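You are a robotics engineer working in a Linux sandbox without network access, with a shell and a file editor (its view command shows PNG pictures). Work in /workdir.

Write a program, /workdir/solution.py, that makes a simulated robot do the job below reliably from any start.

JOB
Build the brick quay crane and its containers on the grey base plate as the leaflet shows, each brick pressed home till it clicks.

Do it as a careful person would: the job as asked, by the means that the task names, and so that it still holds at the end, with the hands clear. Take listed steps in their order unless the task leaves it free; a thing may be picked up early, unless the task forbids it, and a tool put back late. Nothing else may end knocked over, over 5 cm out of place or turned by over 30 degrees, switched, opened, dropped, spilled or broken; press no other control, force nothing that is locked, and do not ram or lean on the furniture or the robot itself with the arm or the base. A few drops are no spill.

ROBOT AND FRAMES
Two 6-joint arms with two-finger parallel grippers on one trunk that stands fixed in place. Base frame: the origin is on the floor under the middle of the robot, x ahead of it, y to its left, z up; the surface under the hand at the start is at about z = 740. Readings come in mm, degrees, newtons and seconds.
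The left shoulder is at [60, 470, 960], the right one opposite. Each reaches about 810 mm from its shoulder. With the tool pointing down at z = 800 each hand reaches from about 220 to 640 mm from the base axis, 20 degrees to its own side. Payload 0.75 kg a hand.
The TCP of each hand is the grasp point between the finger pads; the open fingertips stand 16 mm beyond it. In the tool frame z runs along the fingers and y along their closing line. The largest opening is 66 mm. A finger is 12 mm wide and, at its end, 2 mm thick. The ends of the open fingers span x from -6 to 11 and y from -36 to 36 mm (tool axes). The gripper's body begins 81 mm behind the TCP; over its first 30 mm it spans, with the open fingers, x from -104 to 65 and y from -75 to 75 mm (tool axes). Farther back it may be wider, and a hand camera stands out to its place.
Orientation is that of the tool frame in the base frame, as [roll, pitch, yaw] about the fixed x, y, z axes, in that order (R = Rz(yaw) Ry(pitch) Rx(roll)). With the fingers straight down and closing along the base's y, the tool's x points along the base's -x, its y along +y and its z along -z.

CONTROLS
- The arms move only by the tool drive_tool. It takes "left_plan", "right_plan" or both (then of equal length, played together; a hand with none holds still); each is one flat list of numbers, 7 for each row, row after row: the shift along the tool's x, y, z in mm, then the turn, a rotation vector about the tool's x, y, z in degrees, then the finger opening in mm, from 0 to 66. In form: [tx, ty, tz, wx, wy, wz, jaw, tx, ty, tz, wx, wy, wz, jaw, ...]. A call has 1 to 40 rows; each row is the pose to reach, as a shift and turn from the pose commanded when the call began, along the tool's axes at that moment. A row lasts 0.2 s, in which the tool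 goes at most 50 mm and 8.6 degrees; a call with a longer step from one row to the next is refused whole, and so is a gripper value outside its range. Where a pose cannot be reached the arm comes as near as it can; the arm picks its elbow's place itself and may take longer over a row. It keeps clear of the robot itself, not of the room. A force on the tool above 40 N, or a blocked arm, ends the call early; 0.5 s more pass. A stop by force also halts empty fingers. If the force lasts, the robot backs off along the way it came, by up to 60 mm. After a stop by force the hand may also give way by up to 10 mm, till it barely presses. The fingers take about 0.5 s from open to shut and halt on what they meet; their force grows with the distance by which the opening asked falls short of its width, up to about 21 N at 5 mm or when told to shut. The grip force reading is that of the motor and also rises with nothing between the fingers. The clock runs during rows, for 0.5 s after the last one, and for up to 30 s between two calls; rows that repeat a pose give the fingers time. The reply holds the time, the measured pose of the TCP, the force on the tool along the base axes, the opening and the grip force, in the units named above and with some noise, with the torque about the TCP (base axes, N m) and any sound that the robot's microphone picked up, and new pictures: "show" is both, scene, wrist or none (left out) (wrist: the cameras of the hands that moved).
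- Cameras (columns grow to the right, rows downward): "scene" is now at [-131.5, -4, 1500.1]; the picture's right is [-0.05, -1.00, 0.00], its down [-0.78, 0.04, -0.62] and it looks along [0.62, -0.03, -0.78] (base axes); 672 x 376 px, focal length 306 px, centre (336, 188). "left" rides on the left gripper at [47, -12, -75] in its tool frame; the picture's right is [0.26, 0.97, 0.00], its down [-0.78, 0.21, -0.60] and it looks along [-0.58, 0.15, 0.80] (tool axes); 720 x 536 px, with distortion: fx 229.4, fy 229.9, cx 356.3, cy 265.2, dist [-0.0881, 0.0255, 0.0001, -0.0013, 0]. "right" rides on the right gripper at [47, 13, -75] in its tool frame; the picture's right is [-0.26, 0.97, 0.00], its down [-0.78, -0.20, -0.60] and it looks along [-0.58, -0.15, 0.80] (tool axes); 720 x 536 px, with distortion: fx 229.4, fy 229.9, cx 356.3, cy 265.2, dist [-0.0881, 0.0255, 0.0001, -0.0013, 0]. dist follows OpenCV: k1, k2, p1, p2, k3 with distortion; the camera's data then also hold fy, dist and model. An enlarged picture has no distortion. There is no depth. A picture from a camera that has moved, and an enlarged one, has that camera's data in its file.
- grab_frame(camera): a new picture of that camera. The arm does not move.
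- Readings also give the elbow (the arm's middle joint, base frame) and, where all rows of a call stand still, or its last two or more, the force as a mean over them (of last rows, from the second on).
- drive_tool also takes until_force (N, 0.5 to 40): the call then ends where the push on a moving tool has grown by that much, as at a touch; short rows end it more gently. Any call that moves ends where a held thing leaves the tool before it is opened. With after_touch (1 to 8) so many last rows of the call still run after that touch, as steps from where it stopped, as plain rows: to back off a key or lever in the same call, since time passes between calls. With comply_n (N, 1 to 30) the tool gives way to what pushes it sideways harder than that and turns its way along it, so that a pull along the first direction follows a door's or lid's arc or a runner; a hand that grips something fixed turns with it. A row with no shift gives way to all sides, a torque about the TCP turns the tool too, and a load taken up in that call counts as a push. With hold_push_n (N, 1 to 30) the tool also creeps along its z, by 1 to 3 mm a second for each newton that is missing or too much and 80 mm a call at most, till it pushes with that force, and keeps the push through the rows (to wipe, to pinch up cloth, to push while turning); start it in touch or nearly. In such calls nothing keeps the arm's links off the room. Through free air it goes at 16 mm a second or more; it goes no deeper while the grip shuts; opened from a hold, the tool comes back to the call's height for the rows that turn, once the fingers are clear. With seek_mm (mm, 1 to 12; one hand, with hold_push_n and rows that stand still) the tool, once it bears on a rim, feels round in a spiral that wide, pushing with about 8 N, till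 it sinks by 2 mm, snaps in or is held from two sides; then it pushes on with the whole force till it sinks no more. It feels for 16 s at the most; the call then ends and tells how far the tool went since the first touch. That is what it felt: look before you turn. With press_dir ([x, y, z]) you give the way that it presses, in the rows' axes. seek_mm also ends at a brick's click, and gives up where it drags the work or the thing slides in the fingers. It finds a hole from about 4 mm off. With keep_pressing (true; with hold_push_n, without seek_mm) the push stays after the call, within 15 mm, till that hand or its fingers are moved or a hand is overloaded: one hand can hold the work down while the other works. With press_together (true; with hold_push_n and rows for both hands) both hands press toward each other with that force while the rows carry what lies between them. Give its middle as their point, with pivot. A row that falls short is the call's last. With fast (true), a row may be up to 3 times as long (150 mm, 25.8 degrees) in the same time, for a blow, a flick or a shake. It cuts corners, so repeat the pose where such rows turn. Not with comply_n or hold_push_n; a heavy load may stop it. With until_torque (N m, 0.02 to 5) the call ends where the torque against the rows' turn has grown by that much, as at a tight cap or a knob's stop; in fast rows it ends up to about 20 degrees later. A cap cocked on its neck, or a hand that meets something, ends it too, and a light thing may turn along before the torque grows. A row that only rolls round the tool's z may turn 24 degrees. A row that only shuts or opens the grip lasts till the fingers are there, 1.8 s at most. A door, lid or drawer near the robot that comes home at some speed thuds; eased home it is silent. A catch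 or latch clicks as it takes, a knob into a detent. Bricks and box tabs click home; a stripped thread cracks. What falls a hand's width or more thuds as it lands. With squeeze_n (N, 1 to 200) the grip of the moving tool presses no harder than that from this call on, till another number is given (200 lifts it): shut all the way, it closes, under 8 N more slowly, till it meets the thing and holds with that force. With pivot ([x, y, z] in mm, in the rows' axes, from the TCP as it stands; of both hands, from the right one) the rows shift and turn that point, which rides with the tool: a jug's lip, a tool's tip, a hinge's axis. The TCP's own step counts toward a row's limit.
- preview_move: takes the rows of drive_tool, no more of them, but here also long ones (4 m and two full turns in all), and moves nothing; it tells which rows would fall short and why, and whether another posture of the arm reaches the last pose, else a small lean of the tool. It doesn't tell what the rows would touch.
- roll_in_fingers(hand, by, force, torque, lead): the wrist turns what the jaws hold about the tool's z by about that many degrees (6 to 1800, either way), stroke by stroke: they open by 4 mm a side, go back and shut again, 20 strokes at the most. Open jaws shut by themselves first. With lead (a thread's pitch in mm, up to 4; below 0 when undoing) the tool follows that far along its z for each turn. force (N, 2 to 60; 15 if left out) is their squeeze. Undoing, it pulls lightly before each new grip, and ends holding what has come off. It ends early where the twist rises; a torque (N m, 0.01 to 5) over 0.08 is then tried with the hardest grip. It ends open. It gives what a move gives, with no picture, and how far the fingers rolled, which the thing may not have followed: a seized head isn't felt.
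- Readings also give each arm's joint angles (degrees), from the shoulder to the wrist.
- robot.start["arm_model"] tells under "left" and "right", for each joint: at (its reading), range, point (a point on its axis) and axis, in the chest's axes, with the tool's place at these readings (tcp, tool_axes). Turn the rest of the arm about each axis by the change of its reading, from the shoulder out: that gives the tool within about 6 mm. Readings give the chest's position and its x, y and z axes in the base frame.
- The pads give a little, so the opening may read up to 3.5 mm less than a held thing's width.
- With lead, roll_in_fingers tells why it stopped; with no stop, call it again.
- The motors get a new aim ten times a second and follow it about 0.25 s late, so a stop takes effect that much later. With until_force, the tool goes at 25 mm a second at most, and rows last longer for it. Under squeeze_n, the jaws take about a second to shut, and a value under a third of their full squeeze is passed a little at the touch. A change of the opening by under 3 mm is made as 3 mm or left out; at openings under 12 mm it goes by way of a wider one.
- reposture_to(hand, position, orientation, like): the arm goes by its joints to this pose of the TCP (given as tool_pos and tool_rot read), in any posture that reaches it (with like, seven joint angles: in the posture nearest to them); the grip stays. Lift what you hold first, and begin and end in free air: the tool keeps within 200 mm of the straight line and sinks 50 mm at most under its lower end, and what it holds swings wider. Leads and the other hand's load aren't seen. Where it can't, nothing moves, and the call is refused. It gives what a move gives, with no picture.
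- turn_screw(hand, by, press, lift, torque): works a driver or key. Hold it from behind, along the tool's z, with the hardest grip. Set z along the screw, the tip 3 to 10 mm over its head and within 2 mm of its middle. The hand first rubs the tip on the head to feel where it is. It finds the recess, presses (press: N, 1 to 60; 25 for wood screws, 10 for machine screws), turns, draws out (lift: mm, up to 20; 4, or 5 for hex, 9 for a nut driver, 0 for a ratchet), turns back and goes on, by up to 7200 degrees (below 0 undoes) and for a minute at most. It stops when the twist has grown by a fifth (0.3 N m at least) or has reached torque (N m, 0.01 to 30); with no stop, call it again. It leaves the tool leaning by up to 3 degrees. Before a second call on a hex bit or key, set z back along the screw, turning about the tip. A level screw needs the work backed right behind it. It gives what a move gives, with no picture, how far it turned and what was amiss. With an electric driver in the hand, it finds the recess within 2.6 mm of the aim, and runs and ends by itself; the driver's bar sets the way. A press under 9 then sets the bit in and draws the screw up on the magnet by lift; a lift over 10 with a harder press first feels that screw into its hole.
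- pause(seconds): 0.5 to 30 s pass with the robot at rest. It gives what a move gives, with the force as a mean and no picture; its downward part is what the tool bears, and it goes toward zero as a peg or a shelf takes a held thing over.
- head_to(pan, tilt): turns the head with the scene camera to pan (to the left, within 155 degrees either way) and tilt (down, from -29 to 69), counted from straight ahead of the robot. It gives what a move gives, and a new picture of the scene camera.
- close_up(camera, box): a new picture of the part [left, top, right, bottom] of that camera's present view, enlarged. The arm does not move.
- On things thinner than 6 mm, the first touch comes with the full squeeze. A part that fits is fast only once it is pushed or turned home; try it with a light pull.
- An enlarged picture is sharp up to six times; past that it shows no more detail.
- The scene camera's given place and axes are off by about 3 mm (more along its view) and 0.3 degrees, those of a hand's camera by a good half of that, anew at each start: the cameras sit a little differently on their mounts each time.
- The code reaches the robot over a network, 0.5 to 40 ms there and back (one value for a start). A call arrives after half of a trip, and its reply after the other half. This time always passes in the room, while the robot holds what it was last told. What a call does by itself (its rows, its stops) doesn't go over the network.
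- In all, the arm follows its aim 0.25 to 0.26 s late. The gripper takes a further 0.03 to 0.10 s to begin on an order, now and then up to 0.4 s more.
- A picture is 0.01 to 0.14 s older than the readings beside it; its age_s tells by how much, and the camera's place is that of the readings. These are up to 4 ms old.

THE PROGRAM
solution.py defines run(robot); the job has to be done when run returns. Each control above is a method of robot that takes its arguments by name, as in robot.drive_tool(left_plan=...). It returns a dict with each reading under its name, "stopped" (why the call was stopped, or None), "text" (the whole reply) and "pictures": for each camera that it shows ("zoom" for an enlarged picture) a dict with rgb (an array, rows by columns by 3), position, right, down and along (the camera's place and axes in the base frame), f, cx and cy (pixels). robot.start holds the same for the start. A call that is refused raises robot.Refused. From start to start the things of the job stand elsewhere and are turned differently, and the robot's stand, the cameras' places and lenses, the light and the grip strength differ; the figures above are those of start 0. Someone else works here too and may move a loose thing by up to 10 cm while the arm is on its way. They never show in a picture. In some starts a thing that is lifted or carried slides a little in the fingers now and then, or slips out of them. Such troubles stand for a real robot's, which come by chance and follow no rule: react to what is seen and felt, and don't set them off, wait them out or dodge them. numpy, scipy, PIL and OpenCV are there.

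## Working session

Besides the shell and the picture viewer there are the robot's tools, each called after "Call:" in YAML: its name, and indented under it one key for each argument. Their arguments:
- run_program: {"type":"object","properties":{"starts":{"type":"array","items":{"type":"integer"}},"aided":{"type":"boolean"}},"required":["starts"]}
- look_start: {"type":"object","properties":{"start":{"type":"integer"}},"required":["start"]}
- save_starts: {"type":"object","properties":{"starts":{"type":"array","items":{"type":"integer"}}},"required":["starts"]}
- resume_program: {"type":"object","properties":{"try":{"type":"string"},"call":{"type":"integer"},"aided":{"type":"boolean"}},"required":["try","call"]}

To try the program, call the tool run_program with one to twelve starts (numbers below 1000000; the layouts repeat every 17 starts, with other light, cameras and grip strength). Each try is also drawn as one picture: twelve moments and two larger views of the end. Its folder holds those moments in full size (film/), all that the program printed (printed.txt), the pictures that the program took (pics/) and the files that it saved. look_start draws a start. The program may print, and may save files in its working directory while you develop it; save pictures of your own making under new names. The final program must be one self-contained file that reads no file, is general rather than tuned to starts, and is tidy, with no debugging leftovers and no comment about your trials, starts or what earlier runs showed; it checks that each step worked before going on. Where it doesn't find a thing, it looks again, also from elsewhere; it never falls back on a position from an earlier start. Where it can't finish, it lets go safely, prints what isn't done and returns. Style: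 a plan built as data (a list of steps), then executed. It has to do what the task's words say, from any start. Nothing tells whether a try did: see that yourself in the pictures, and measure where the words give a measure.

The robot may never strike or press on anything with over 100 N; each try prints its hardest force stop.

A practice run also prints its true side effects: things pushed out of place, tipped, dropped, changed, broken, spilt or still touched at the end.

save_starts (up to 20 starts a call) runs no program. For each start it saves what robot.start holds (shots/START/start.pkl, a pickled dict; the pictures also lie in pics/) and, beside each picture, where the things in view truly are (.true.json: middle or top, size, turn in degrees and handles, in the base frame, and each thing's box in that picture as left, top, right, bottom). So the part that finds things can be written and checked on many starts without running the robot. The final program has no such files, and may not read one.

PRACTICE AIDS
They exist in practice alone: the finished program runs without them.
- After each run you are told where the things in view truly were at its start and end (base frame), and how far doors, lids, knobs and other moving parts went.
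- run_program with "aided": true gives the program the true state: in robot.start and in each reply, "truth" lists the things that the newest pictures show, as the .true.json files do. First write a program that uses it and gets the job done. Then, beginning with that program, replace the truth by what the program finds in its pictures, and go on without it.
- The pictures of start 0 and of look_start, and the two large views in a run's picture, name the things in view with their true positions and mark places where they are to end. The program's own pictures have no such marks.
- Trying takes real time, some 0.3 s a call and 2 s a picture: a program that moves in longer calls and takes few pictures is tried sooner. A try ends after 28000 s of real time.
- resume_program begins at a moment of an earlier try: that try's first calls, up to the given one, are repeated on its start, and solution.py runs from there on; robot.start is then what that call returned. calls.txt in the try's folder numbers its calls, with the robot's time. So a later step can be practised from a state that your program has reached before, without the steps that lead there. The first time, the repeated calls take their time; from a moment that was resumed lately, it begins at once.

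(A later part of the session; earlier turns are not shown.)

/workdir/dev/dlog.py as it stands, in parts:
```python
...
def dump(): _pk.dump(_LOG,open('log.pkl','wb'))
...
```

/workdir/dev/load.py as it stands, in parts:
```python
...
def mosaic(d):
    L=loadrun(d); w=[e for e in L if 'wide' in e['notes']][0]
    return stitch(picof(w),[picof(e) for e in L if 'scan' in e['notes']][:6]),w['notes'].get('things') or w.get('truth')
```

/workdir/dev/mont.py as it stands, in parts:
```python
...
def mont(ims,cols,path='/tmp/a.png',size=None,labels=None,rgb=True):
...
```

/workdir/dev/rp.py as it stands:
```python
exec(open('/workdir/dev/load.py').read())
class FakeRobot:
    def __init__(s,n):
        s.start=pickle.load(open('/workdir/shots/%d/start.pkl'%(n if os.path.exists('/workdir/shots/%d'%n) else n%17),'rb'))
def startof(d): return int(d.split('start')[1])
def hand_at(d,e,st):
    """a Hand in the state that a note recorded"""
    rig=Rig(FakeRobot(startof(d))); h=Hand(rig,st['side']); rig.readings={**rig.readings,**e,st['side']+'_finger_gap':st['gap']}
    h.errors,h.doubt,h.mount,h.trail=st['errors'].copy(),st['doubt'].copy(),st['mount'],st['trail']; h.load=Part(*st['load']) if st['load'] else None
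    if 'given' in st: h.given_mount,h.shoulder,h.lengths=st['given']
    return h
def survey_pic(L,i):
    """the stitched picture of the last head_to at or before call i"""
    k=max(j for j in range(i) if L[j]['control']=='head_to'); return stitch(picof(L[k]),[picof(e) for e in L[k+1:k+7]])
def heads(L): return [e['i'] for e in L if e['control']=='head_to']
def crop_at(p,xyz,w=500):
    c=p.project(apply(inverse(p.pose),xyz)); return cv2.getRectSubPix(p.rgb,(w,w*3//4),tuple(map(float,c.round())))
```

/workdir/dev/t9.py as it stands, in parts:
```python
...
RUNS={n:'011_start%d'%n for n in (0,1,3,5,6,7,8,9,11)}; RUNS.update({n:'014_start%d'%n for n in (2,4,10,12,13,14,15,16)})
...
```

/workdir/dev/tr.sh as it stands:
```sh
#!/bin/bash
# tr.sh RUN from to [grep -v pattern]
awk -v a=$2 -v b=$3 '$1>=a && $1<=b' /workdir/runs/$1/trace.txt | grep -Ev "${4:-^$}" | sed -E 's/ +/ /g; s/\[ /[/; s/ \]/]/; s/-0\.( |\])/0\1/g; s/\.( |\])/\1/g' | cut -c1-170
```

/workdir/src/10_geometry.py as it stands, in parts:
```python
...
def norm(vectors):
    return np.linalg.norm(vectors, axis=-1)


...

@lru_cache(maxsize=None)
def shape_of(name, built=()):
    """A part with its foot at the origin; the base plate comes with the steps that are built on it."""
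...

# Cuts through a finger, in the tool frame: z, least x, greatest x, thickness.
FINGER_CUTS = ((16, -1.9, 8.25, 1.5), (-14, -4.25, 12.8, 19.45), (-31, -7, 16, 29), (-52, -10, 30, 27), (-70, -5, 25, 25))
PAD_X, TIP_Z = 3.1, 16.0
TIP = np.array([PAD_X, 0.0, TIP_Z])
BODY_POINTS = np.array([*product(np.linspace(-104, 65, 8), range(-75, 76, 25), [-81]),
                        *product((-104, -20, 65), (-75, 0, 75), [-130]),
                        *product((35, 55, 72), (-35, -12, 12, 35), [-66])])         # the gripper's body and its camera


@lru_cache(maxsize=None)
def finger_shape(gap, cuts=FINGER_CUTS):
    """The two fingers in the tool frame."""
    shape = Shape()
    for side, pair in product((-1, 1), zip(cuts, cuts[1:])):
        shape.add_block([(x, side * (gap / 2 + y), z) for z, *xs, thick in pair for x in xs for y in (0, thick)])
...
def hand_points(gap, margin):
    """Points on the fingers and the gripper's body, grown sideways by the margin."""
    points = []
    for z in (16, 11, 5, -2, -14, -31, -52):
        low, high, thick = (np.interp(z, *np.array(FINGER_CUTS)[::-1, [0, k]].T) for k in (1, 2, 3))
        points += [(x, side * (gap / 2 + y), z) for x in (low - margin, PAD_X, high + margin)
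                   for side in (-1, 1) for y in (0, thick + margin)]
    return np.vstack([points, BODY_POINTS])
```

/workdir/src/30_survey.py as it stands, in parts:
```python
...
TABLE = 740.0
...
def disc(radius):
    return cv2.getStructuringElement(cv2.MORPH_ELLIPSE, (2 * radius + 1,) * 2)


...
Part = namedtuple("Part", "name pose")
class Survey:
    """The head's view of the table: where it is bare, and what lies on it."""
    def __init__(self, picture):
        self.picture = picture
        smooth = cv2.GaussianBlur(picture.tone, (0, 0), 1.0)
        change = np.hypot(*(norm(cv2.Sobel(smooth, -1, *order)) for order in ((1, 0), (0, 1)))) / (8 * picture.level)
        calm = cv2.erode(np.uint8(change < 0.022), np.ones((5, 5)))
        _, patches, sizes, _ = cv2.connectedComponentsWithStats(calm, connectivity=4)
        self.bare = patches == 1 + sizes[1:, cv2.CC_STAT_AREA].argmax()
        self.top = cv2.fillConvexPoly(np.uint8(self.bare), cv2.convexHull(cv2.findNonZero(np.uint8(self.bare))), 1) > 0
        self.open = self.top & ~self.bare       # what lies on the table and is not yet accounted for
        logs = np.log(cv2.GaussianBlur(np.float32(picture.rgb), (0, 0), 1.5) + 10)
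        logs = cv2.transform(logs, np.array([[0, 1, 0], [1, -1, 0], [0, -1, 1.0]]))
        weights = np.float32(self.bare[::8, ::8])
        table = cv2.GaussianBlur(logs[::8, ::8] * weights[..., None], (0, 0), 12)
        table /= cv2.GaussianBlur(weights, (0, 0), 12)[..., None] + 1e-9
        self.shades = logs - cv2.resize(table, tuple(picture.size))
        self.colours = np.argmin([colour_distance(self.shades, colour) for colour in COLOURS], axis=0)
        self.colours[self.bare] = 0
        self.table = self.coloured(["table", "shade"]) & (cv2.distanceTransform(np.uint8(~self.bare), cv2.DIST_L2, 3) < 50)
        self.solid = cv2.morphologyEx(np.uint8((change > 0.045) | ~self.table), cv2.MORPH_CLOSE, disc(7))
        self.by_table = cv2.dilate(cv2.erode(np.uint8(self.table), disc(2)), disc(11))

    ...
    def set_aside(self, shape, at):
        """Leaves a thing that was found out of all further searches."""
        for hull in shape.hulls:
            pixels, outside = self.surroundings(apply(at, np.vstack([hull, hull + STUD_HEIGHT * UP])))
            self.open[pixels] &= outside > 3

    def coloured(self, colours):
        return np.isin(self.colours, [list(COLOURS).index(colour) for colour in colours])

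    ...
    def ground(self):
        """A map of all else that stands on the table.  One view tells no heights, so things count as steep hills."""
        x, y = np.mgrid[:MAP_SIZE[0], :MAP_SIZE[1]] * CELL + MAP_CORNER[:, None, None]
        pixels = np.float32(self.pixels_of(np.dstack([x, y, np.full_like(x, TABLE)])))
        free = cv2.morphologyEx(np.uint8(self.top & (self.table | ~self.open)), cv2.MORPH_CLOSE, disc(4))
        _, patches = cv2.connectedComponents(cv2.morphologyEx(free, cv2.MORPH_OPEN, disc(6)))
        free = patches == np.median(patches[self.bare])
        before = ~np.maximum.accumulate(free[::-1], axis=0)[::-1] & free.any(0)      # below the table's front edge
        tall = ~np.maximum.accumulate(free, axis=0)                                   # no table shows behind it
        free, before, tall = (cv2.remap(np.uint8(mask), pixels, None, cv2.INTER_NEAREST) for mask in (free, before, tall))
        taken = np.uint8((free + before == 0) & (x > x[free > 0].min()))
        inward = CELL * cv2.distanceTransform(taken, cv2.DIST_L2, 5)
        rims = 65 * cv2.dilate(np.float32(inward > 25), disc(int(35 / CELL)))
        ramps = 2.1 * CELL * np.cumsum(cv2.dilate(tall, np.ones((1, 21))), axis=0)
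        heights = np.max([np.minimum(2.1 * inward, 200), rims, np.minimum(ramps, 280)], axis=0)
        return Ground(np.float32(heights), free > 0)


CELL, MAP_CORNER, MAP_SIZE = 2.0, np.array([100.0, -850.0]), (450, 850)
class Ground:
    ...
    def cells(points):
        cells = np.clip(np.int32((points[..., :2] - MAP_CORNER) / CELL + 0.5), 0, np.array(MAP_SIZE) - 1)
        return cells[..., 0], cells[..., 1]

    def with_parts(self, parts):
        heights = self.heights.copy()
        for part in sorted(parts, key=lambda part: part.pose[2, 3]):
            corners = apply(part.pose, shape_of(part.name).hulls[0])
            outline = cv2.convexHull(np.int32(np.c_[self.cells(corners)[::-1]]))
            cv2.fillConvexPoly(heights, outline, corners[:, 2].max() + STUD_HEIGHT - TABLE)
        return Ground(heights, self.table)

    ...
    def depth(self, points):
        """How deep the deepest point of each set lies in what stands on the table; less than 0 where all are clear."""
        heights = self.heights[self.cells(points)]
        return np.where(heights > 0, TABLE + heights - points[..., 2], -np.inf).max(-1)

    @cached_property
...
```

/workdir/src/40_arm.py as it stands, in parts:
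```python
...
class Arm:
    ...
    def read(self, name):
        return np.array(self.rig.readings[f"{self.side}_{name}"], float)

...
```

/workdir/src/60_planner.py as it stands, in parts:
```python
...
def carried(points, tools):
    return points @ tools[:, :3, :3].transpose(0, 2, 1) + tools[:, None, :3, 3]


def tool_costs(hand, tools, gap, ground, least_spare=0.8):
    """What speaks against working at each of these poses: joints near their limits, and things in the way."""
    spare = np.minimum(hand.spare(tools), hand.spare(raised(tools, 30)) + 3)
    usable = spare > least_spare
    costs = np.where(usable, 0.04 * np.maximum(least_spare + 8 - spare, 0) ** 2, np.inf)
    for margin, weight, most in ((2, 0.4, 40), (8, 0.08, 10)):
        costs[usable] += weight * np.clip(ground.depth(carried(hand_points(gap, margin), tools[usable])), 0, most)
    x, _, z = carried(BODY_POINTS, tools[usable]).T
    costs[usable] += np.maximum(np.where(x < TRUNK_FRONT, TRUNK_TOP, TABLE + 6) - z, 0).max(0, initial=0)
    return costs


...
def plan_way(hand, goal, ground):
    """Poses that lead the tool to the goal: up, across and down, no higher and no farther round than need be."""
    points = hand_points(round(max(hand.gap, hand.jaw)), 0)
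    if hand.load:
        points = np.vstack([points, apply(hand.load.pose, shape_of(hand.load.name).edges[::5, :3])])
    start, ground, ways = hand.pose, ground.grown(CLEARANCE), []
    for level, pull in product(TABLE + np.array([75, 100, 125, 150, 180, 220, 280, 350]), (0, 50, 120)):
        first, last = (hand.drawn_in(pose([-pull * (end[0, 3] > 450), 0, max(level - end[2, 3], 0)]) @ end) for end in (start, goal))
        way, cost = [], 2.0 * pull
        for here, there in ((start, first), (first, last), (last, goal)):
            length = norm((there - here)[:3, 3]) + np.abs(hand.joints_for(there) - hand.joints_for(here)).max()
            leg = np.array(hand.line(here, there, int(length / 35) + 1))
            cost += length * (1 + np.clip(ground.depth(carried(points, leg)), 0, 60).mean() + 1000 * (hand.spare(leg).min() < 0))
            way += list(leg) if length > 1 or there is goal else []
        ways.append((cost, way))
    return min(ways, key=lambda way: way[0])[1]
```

View /workdir/start0/pics/000_scene.png

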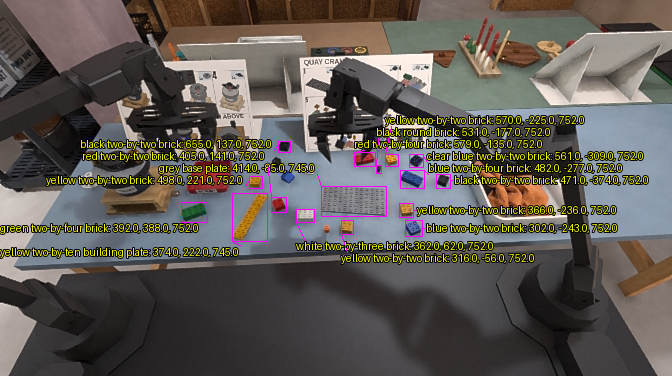

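```bash
cd /workdir && grep -n "== STEP" runs/018_start0/trace.txt | head -30; dev/tr.sh 018_start0 30 100
```

```text
2:  13 == STEP 0 red 2x4 t=12
55:  55 == STEP 1 blue 2x4 t=112
84:  80 == STEP 2 black bollard t=147
111: 102 == STEP 3 black 2x2 t=177
184: 152 == STEP 4 black 2x2 t=248
244: 200 == STEP 5 green 2x4 t=340
267: 222 == STEP 6 white 2x3 t=379
290: 245 == STEP 7 yellow 2x2 t=414
312: 267 == STEP 8 yellow 2x2 t=451
335: 290 == STEP 9 yellow 2x2 t=489
367: 316 == STEP 10 yellow 2x2 t=525
398: 352 == STEP 11 yellow beam t=594
433: 391 == STEP 12 blue 2x2 t=664
460: 415 == STEP 13 red 2x2 t=699
501: 458 == STEP 14 clear 2x2 t=780
524: 480 == STEP 15 white roof t=817
541: 513 == STEP 15 white roof t=904
575: 552 == STEP 16 blue slope t=973
606: 586 == STEP 17 black drum t=1035
647: 628 == STEP 18 orange lamp t=1113
 31 load 0.36 330 [-0.1 0.1 -0.1 -0.2 0.3 0.1] gap 32.40
 32 descend miss [1.7 0.1 1.4] Fz 5.90
 34 pick right red 2x4 [340 -360 0] tilt 0
 37 locate 0.69 381 [1.4 0.2 0 0 0 0.1]
 38 descend miss [0.7 -0.1 0.1] Fz 2.80
 39 locate 0.71 375 [0.1 -0.3 -0.1 -0.1 0.1 0]
 40 grip 30.60
 42 load 0.71 339 [-0.5 0.1 0.1 -0.2 0.1 0.3] gap 30.60
 42 fit_on right
 44 locate 0.67 947 [0.5 0.1 0.2 0 0.1 0]
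 44 rivals [354, 354, 216, 351, 169]
 45 load 0.76 339 [0 0 0 0.1 -0.1 0] gap 30.60
 46 descend miss [-0.3 -0.3 1.6] Fz 4.90
 46 rel [0.3 -0.3 4.2 -0.2 -0.1 -0.4] miss 0.64
 47 locate 0.65 730 [0 0.1 0.2 0.1 0.2 0]
 48 load 0.76 339 [0 0 0 0 0.1 -0.1] gap 30.60
 48 rel [0.3 -0.4 4.1 -0.3 0 -0.6] miss 0.81
 49 press 12 moved [0.1 -0.3 -1.3] F [ 2.9 3.4 14.5]
 50 >> ['heard: click']
 50 press 20 moved [-0.3 -0.3 -3] F [-4.4 -5.7 20.6]
 51 press 0 moved [-0.2 -0.3 0.2] F [8.3 11 -0.7]
 52 locate 0.65 701 [1.6 -0.6 0.2 0.1 0.2 -0.2]
 53 load 0.76 339 [0 0 0.2 0 -0.1 0] gap 30.60
 55 fitted True
 55 == STEP 1 blue 2x4 t=112
 55 pick right blue 2x4 [489 -280.3 54.3] tilt 0
 57 locate 0.73 381 [-0.3 0.8 -0.2 0 0.1 0]
 58 descend miss [-0.8 -0.6 0.3] Fz 3.60
 59 locate 0.73 375 [0.2 0.1 -0.1 0 0.1 -0.1]
 60 grip 30.60
 62 load 0.74 339 [0.6 -0.1 0.3 0 0.1 0] gap 30.60
 62 fit_on right
 65 locate 0.64 920 [-0.4 -0.6 0.2 -0.2 0 0]
 65 rivals [315, 238, 146, 240, 141]
 66 load 0.69 339 [-0.1 0 0.2 0.2 -0.2 0] gap 30.60
 67 descend miss [-0.3 0.8 1.7] Fz 4.90
 67 rel [-0.8 -0.4 4.3 0.1 0.1 -0.3] miss 0.97
 68 locate 0.51 704 [-0.2 0.3 0 0 -0.1 0]
 69 load 0.69 339 [0 0 0 0 0 0] gap 30.60
 69 rel [-0.6 -0.7 4.5 -0.1 0.2 -0.3] miss 1.03
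 70 descend miss [0.3 -0.3 0.9] Fz 3.60
 70 rel [0.2 0.4 3.5 0.1 0.1 -0.2] miss 0.51
 71 locate 0.52 695 [0.4 0.4 -0.2 0 -0.1 -0.2]
 72 load 0.69 339 [0 0 0 0 0 0] gap 30.60
 72 rel [0 0.1 3.7 0.2 0 0] miss 0.18
 73 press 12 moved [0 0.1 -0.6] F [-4 -3 15.6]
 74 press 20 moved [0 0 -0.4] F [1.3 0.3 20.4]
 75 >> ['heard: click']
 75 press 26 moved [-0.4 -0.5 -2.8] F [1.8 0.9 23.1]
 76 press 0 moved [-0.2 -0.2 0.3] F [-2.5 -2.7 -1]
 77 locate 0.52 666 [0.5 -0.4 -0.1 0 -0.1 0.1]
 78 load 0.68 339 [-0.1 0 0.4 0.1 0.2 0] gap 30.60
 80 fitted True
 80 == STEP 2 black bollard t=147
 80 pick right black bollard [537.6 -179.5 -8.2] tilt 0
 82 locate 0.61 114 [-1.8 -1.5 0 0 0 -10.2]
 83 descend miss [-1.7 -1 -0.3] Fz 3.50
 84 locate 0.53 114 [-0.6 0 0 0 0 2]
 85 grip 14.60
 87 load 0.64 34 [0.8 -0.2 0 0 0.5 0] gap 14.60
 87 fit_on right
 89 locate 0.72 1139 [0.4 -0.4 -0.1 0 -0.1 -0.1]
 89 rivals [479, 318, 165, 306, 191]
 90 load 0.64 35 [0 0 0 0 0 0] gap 14.60
 91 descend miss [1.6 1.1 1.5] Fz 3.00
 91 rel [-1 1.7 4.1 -0.1 0.4 -0.1] miss 1.93
 92 locate 0.67 884 [0 -0.2 0 -0.1 -0.1 0]
 93 load 0.48 34 [0 0 0 0 0.1 0] gap 14.60
 93 rel [-0.9 1.8 4 0 0.5 -0.2] miss 1.98
 94 descend miss [0.5 0.2 1.1] Fz 3.00
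 94 rel [-0.1 0.5 3.7 0.3 0.1 -0.4] miss 0.51
 95 locate 0.66 881 [-0.3 0.1 -0.1 -0.1 -0.1 0]
 96 load 0.47 35 [0 0 0 0 0 0] gap 14.60
 96 rel [0.2 0.3 3.7 0.3 0.1 -0.4] miss 0.35
 97 >> ['heard: click']
 97 press 12 moved [-1.3 -1.2 -4] F [5.4 5.7 10.9]
 98 press 0 moved [-0.2 -0.2 0.1] F [-0.9 0.2 -1.8]
 99 locate 0.64 837 [1.1 -0.5 0 -0.1 -0.1 -0.3]
 100 load 0.54 35 [-0.1 0 0 -0.1 -0.6 0] gap 14.60
```

```bash
cd /workdir && cat dev/ev.py dev/pr.py; python3 dev/t12.py
```

```text
# truth events: what moved at which call
import pickle,sys,glob,numpy as np
for d in sys.argv[1:]:
  for d in sorted(glob.glob('/workdir/runs/'+d)):
    L=pickle.load(open(d+'/log.pkl','rb')); last=None; out=[]; step=None
    for i,e in enumerate(L):
        if 'state' in e['notes']: step=e['notes']['state']['built']
        for t in e.get('truth') or []:
            if t['name']=='grey base plate':
                v=np.array(t['centre']+[t['yaw']])
                if last is not None and (np.abs(v-last)>2.5).any(): out.append('%d(s%s):%s'%(i+1,step,(v-last).astype(int)))
                last=v
    print(d.split('/')[-1],' '.join(out))
# press statistics from traces
import sys,glob,re,collections,numpy as np
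R=collections.defaultdict(list); T=collections.defaultdict(list)
for a in sys.argv[1:]:
  for d in sorted(glob.glob('/workdir/runs/'+a)):
    cur=None; n=d.split('start')[1]; taps=None
    for l in open(d+'/trace.txt'):
        if '== STEP' in l: kind=' '.join(l.split()[4:-1])
        elif ' fit_on' in l and '!!' not in l: taps=0
        elif 'descend miss' in l and taps is not None: taps+=1
        elif ' fitted' in l: T[kind].append(taps); taps=None
        elif ' rel ' in l: miss=float(l.split()[-1])
        elif 'push_home' in l: miss=-1
        elif 'click' in l: clicked=True
        if re.match(r' *\d+ +press ',l):
            f=float(l.split()[2])
            if f==0: R[kind].append((miss,cur,clicked,n)); cur=None
            else: cur=f
        elif 'click' not in l and '>>' not in l: clicked=False
for k,v in R.items():
    print('%-13s'%k,'taps %.1f max %d'%(np.mean(T[k]),max(T[k])),'click at',dict(sorted(collections.Counter(int(x[1]) for x in v if x[2] and x[0]>=0).items())),'fail',['%.2f'%x[0] for x in v if not x[2] and x[0]>=0],'push',[(x[1],x[2]) for x in v if x[0]<0])
A=[x for v in R.values() for x in v if x[0]>=0]
print([(lo,sum(x[2] for x in A if lo<=x[0]<lo+.1999),sum(1 for x in A if lo<=x[0]<lo+.1999)) for lo in (0,.2,.4,.6,.8,1)])
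 0 11s Rr14>R R R R-6 L36>R L12 R12 R-6 R R-6 L>R L>R6 [white roof]L-24>R-6 L>R R R L>R-6 L-12>R R 
 1 10s R R L6>R L12 L>R L6 R R-6 R [yellow beam]L-24a>R-6 L-42r7(yellow 2x2 7)>R6 R R-6 L>R R L>R L-24r7>R-6 L>R L>R 
 2 6s R-12 R R6 R-12 R L6 L18r7>R R-12 R [white roof]L-30>R-6 R L>R6 R-24r7>R-6 L>R R R L18 L>R L12>R 
 3 7s R R R R R12 L>R R R R R L18>R L>R R L6>R R L24>R L30>R L>R R-36>R 
 4 9s Rr7>R R L30>R-6 R-12 R-6 L>R L>R R-12 R-6 R-12 L36r7>R-6 L6a(yellow beam 14)>L6a(yellow beam 14)>L6a(yellow beam 14)>L6a(yellow beam 14)>L6a(yellow beam 14)>L6a(yellow beam 14)>L6a(yellow beam 14)>L6a(yellow beam 14)><no good way is found for the yellow beam>R-12 L6>R-6(red 2x2 3) R-6(clear 2x2 4) L>R-6 L24(blue slope 10)>L30(blue slope 6) R-6(black drum 3) L>R6 
 5 9s R R R18 L12 L-30r14(black 2x2 8)>R L6 L>R R-6 R R-6 R-12 [blue slope]R-24r7>L18 R-6 L18 R L>R R-6 L18 R18 
 6 4s R R R12 R R12 L-12 R6 R R R L-12>R L>R R L>R R L>R R L24>R L>R 
 7 6s R R L>R R-12 R12 L6>R R R R L>R L42t25(yellow 2x2 24)>R L>R R L>R R L>R L-48r14(blue slope 10)>R L>R L>R 
 8 7s R R R R-6 L>R L>R L30>R R-6 R R-6 L-12r7>R L24a>R R-6 [black drum]R12r7>L>R R L>R R R R12 
 9 6s R R L>R R L>R R R R R R R R6 R R R R R-6 R18(black drum 3) L-48(orange lamp 24)>R 
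10 8s R-48r14(red 2x4 13)>L R L-42(black bollard 22)>R L6 R-12 L L>R L6 R12 R>L6 R18 L18 R-24>L6 L18 R42>R6 L>R6 L12 L18 L>R6 
11 5s R R R R R L-12r7>R R R R R R R R R-48r7(red 2x2 23)>R R R R R R-6 
12 13s R R L>R L12 R L12 R18r7>R R-6 R R-6 L-12>R L18 R-6 L18 R R R-18 L>R R 
13 4s R24>R R R R R12 L6 L12>R R R R L-18>R La>R R-18 L>R R R6 L12 L>R L>R 
14 5s R-12 R L36r7>R R R12 R L>R R R R L12>R L12>R R L36r7>R R24>R R-18 R R R 
15 10s R R R R R L>R R-48r7(white 2x3 7)>R R R R6 R-24>R R12 R L>R R R R6 L>R R 
16 6s R R R R R6 L18 L>R R R R R12 L>R R R6 R R-12 Lr7>R R-12 R-36>R 
```

```bash
cd /workdir && cat dev/t9.py | head -30; cat dev/mont.py; cat > /tmp/v.py <<'EOF'
exec(open('/workdir/dev/t9.py').read().split("def one")[0])
exec(open('/workdir/dev/rp.py').read())
ims=[]
for n,xy in ((7,(694,171)),(9,(649,39)),(10,(719,235)),(11,(674,-104))):
    p,T=mosaic(RUNS[n]); ims.append(crop_at(p,np.r_[xy,750],640))
mont(ims,2,size=(640,480),labels=[7,9,10,11])
EOF
python3 /tmp/v.py
```

```text
exec(open('/workdir/dev/load.py').read())
RUNS={n:'011_start%d'%n for n in (0,1,3,5,6,7,8,9,11)}; RUNS.update({n:'014_start%d'%n for n in (2,4,10,12,13,14,15,16)})
def one(n):
    p,T=mosaic(RUNS[n]); t0=time.time(); s=Survey(p); P=s.find_plate(); s.set_aside(shape_of('base plate'),P.pose); t1=time.time()
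    names=[st.kind for st in PLAN]; R=s.find_parts(names); t2=time.time()
    acc=[tuple(r) for r in R]+[('base plate',P.pose)]
    E=[]
    for t in T:
        if t['name'] not in NAMES: continue
        nm=NAMES[t['name']]; c=[b for a,b in acc if a==nm or nm=='black bollard' and a=='black drum']
        if not c: continue
        a=min(c,key=lambda a:norm(a[:3,3]-truepose(t)[:3,3])); sy=symmetry(nm)
        E.append(np.r_[(a-truepose(t))[:2,3],((yaw_of(a)-t['yaw']+sy/2)%sy-sy/2) if 15<sy<360 else 0])
    E=np.array(E)
    im=p.rgb.copy()
    for nm,a in acc:
        q=p.project(apply(inverse(p.pose)@a,visible_edges(p,shape_of(nm),inverse(p.pose)@a)[:,:3])).round().astype(int); im[q[:,1],q[:,0]]=(255,0,255)
        cv2.putText(im,nm,tuple(int(v) for v in q.min(0)),0,.6,(255,255,0),2)
    cv2.imwrite('/tmp/s%d.png'%n,im[...,::-1]); pickle.dump(acc,open('/tmp/parts%d.pkl'%n,'wb'))
    return '%2d t %.1f %.1f found %d dev %s last %s'%(n,t1-t0,t2-t1,len(acc),np.abs(E-np.median(E,0)).max(0),acc[-2][0])
if __name__=='__main__':
    from multiprocessing import Pool
    with Pool(2) as P:
        for r in P.imap(one,[int(a) for a in sys.argv[1:]] or range(17)): print(r)
import cv2,numpy as np
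def mont(ims,cols,path='/tmp/a.png',size=None,labels=None,rgb=True):
    size=size or (ims[0].shape[1],ims[0].shape[0])
    out=[]
    for i,m in enumerate(ims):
        if m.ndim==2: m=np.dstack([m]*3)
        m=cv2.resize(np.ascontiguousarray(m[:,:,::-1] if rgb else m),size,interpolation=cv2.INTER_AREA if size[0]<m.shape[1] else cv2.INTER_CUBIC)
        if labels: cv2.putText(m,str(labels[i]),(4,16),0,0.5,(0,0,0),3); cv2.putText(m,str(labels[i]),(4,16),0,0.5,(0,255,255),1)
        out.append(m)
    while len(out)%cols: out.append(out[0]*0)
    cv2.imwrite(path,np.vstack([np.hstack(out[i:i+cols]) for i in range(0,len(out),cols)]))
```

View /tmp/a.png

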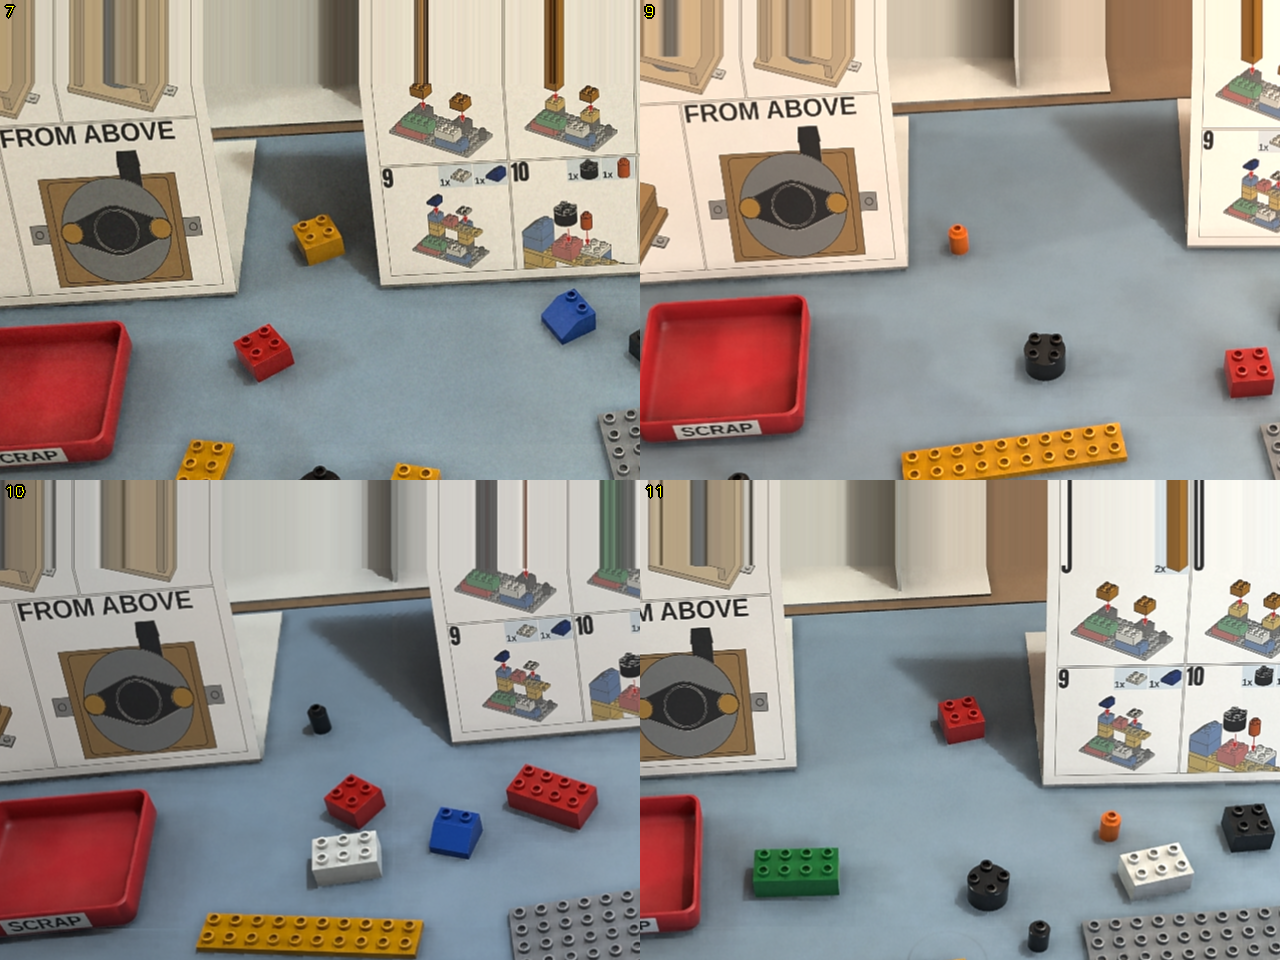

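```bash
cd /workdir && python3 - <<'EOF'
import re
p='src/10_geometry.py'; s=open(p).read()
a=s.index("# Cuts through a finger"); b=s.index("@lru_cache(maxsize=None)\ndef finger_shape")
s=s[:a]+'''# Cuts through a finger, in the tool frame: z, least x, greatest x, thickness.
FINGER_CUTS = ((16, -1.9, 8.25, 1.5), (-14, -4.25, 12.8, 19.45), (-31, -14, 16, 29), (-52, -25, 30, 27),
               (-70, -22, 25, 25))
PAD_X, TIP_Z = 3.1, 16.0
TIP = np.array([PAD_X, 0.0, TIP_Z])
BODY_POINTS = np.array([
    *product((-22, 18), np.linspace(-76, 76, 7), (-72, -96)),               # the fingers' rail
    *product((-38, 0, 30), (-30, 0, 30), (-92, -145, -200)),                # the motor and the wrist
    *product((-110, -85, -60), (-26, 0, 26), (-93, -133)),                  # the bracket
    *product((38, 68), (-28, 0, 28), (-67, -92)),                           # the camera
])


'''+s[b:]
open(p,'w').write(s)
p='src/30_survey.py'; s=open(p).read()
s=s.replace("""disc(int(35 / CELL)))
        ramps = 2.1 * CELL * np.cumsum(cv2.dilate(tall, np.ones((1, 21))), axis=0)""","""disc(int(28 / CELL)))
        ramps = 2.1 * CELL * np.cumsum(np.maximum.accumulate(cv2.dilate(tall, disc(2)), axis=0), axis=0)""")
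open(p,'w').write(s)
EOF
cat > dev/t11.py <<'EOF'
exec(open('/workdir/dev/t9.py').read().split("def one")[0])
ims=[]
for n in range(17):
    p,T=mosaic(RUNS[n]); s=Survey(p); parts=[Part(*a) for a in pickle.load(open('/workdir/dev/ground%d.pkl'%n,'rb'))[2]]
    for a in parts: s.set_aside(shape_of(a.name),a.pose)
    g=s.ground(); pickle.dump((g.heights,g.table,[tuple(a) for a in parts]),open('/workdir/dev/ground%d.pkl'%n,'wb')); g=g.with_parts(parts)
    im=cv2.applyColorMap(np.uint8(np.sqrt(np.clip(g.heights,0,280)/280)*255),cv2.COLORMAP_JET); im[g.heights==0]=0; im[g.table&(g.heights==0)]=200
    ims.append(im[::-1,::-1])
mont(ims,4,size=(460,244),rgb=False,labels=range(17))
EOF
python3 dev/t11.py
```

```text
(no output)
```

View /tmp/a.png

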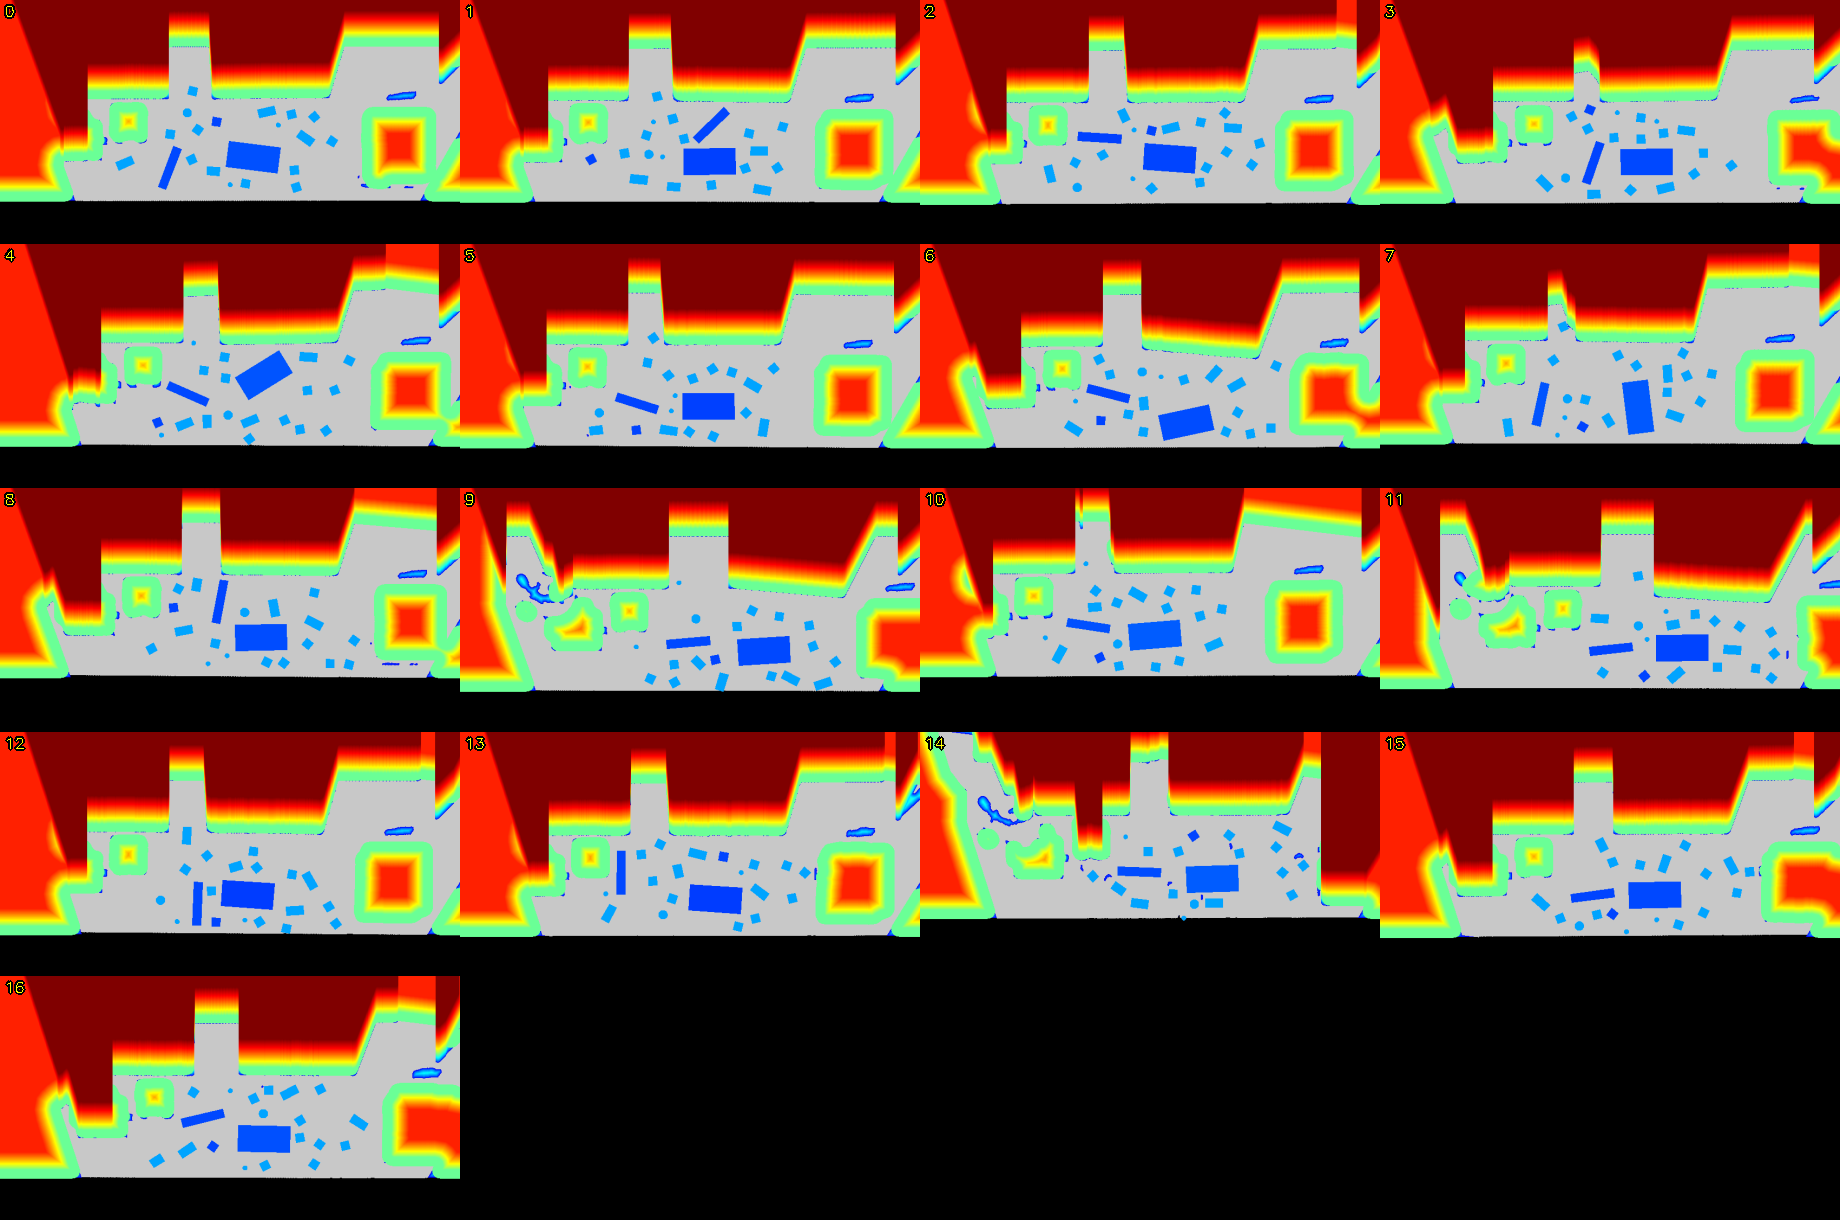

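```bash
cd /workdir && python3 - <<'EOF'
p='src/30_survey.py'; s=open(p).read()
s=s.replace("""        self.by_table =""","""        self.deep_shade = self.coloured(["table", "shade", "black"]) & (cv2.dilate(change, disc(4)) < 0.05)
        self.by_table =""")
s=s.replace("np.uint8(self.top & (self.table | ~self.open))","np.uint8(self.top & (self.table | self.deep_shade | ~self.open))")
s=s.replace('''        """How deep the deepest point of each set lies in what stands on the table; less than 0 where all are clear."""
        heights = self.heights[self.cells(points)]
        return np.where(heights > 0, TABLE + heights - points[..., 2], -np.inf).max(-1)
''','''        """How deep each set of points lies in what stands on the table."""
        heights = self.heights[self.cells(points)]
        return norm(np.clip(TABLE + heights - points[..., 2], 0, 40) * (heights > 0))
''')
open(p,'w').write(s)
p='src/60_planner.py'; s=open(p).read()
s=s.replace("""    for margin, weight, most in ((2, 0.4, 40), (8, 0.08, 10)):
        costs[usable] += weight * np.clip(ground.depth(carried(hand_points(gap, margin), tools[usable])), 0, most)
""","""    for margin, weight, most in ((2, 0.35, 200), (8, 0.05, 20)):
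        costs[usable] += weight * np.minimum(ground.depth(carried(hand_points(gap, margin), tools[usable])), most)
""")
s=s.replace("np.clip(ground.depth(carried(points, leg)), 0, 60).mean()","ground.depth(carried(points, leg)).mean()")
open(p,'w').write(s)
p='src/10_geometry.py'; s=open(p).read()
s=s.replace("    return np.vstack([points, BODY_POINTS])","    return np.vstack([points, BODY_POINTS + 1.5 * margin * np.sign(BODY_POINTS) * (1, 1, 0)])")
open(p,'w').write(s)
EOF
python3 dev/t11.py; python3 dev/t12.py
```

```text
 0 11s R-12r7>R R R R-6 L36>R L12 R12 R-6 R R-6 L>R L>R6 R-6 L>R R L-24>R L>R-6 L-12>R R 
 1 11s R-6 R L6>R L12 L>R L6 R R-6 R [yellow beam]L-24a>R-6 L36r7(yellow 2x2 7)>R6 R R-6 L>R R L>R L-24r7>R-6 L>R L>R 
 2 5s R-12 R R6 R-12 R L6 L18r7>R R-12 R [white roof]L24>R-6 R L>R6 R-18 L>R R R L18 L>R L12>R 
 3 7s R R R R R12 L>R R R R R L18>R L>R R L6>R R L24>R L30>R L>R R-36>R 
 4 10s Rr7>R R L30>R6 R-12 R-6 L>R L>R R-12 R-6 R-12 L36r7>R-6 L6a(yellow beam 14)>L6a(yellow beam 14)>L6a(yellow beam 14)>L6a(yellow beam 14)>L6a(yellow beam 14)>L6a(yellow beam 14)>L6a(yellow beam 14)>L6a(yellow beam 14)><no good way is found for the yellow beam>R-12 L6(red 2x2 7)>R-6(red 2x2 4) R-6(clear 2x2 5) L>R-6 L24(blue slope 10)>L30(blue slope 6) R-6(black drum 4) L>R6 
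 5 10s R R R18 L12 L-36r7>R L6 L>R R-6 R R-6 R-12 [blue slope]R-24r7>L18 R-6 L18 R L>R R-6 L18 R12 
 6 5s R R R12 R-6 R12 L-12 R6 R R R L6>R L>R R L>R R L>R R L24>R L>R 
 7 6s R R L>R R-12 R6 L6>R R R R L>R L-30r14t25(yellow 2x2 28)>R L>R R L>R R R-12 L-48r14(blue slope 10)>R L>R L>R 
 8 7s R R R R-6 L>R L>R L30>R R-6 R R-6 L-18r7>R L24a>R [black drum]R12r7>R-6 R18 R L>R R R R12 
 9 6s R R L>R R L>R R R R R R R R6 R R R R R-6 R18(black drum 3) L-48r14(orange lamp 25)>R 
10 8s R-48r14(red 2x4 13)>L R L-42r14(black bollard 9)>R L6 R-12 L L>R L6 R12 R>L6 R18 L18 R18>L6 L18 R42>R6 L>R6 L12 L18 L>R6 
11 6s R R R R R L-12r7>R R R R R R R R R-54r7(red 2x2 29)>R R R R R R 
12 14s R R L>R L12 R L12 R18r7>R R-6 R R-6 L-12>R L18 R-6 L18 R12 R R-18 L>R R 
13 4s R24>R R R R R12 L6 L12>R R R R L-18>R L12a>R R6 L>R R R6 L12 R12 L>R 
14 5s R6 R L30>R R R12 R L>R R R R L>R L12>R R L36r7>R R6 R-18 R R R 
15 11s R R R R R L>R R-48r7(white 2x3 7)>R R R6 R R18(yellow 2x2 3) R12 R L>R R R R6 L>R R 
16 6s R R R R R L18 L>R R R R R12 L>R R R12 R R-12 Lr7>R R R-36>R 
```

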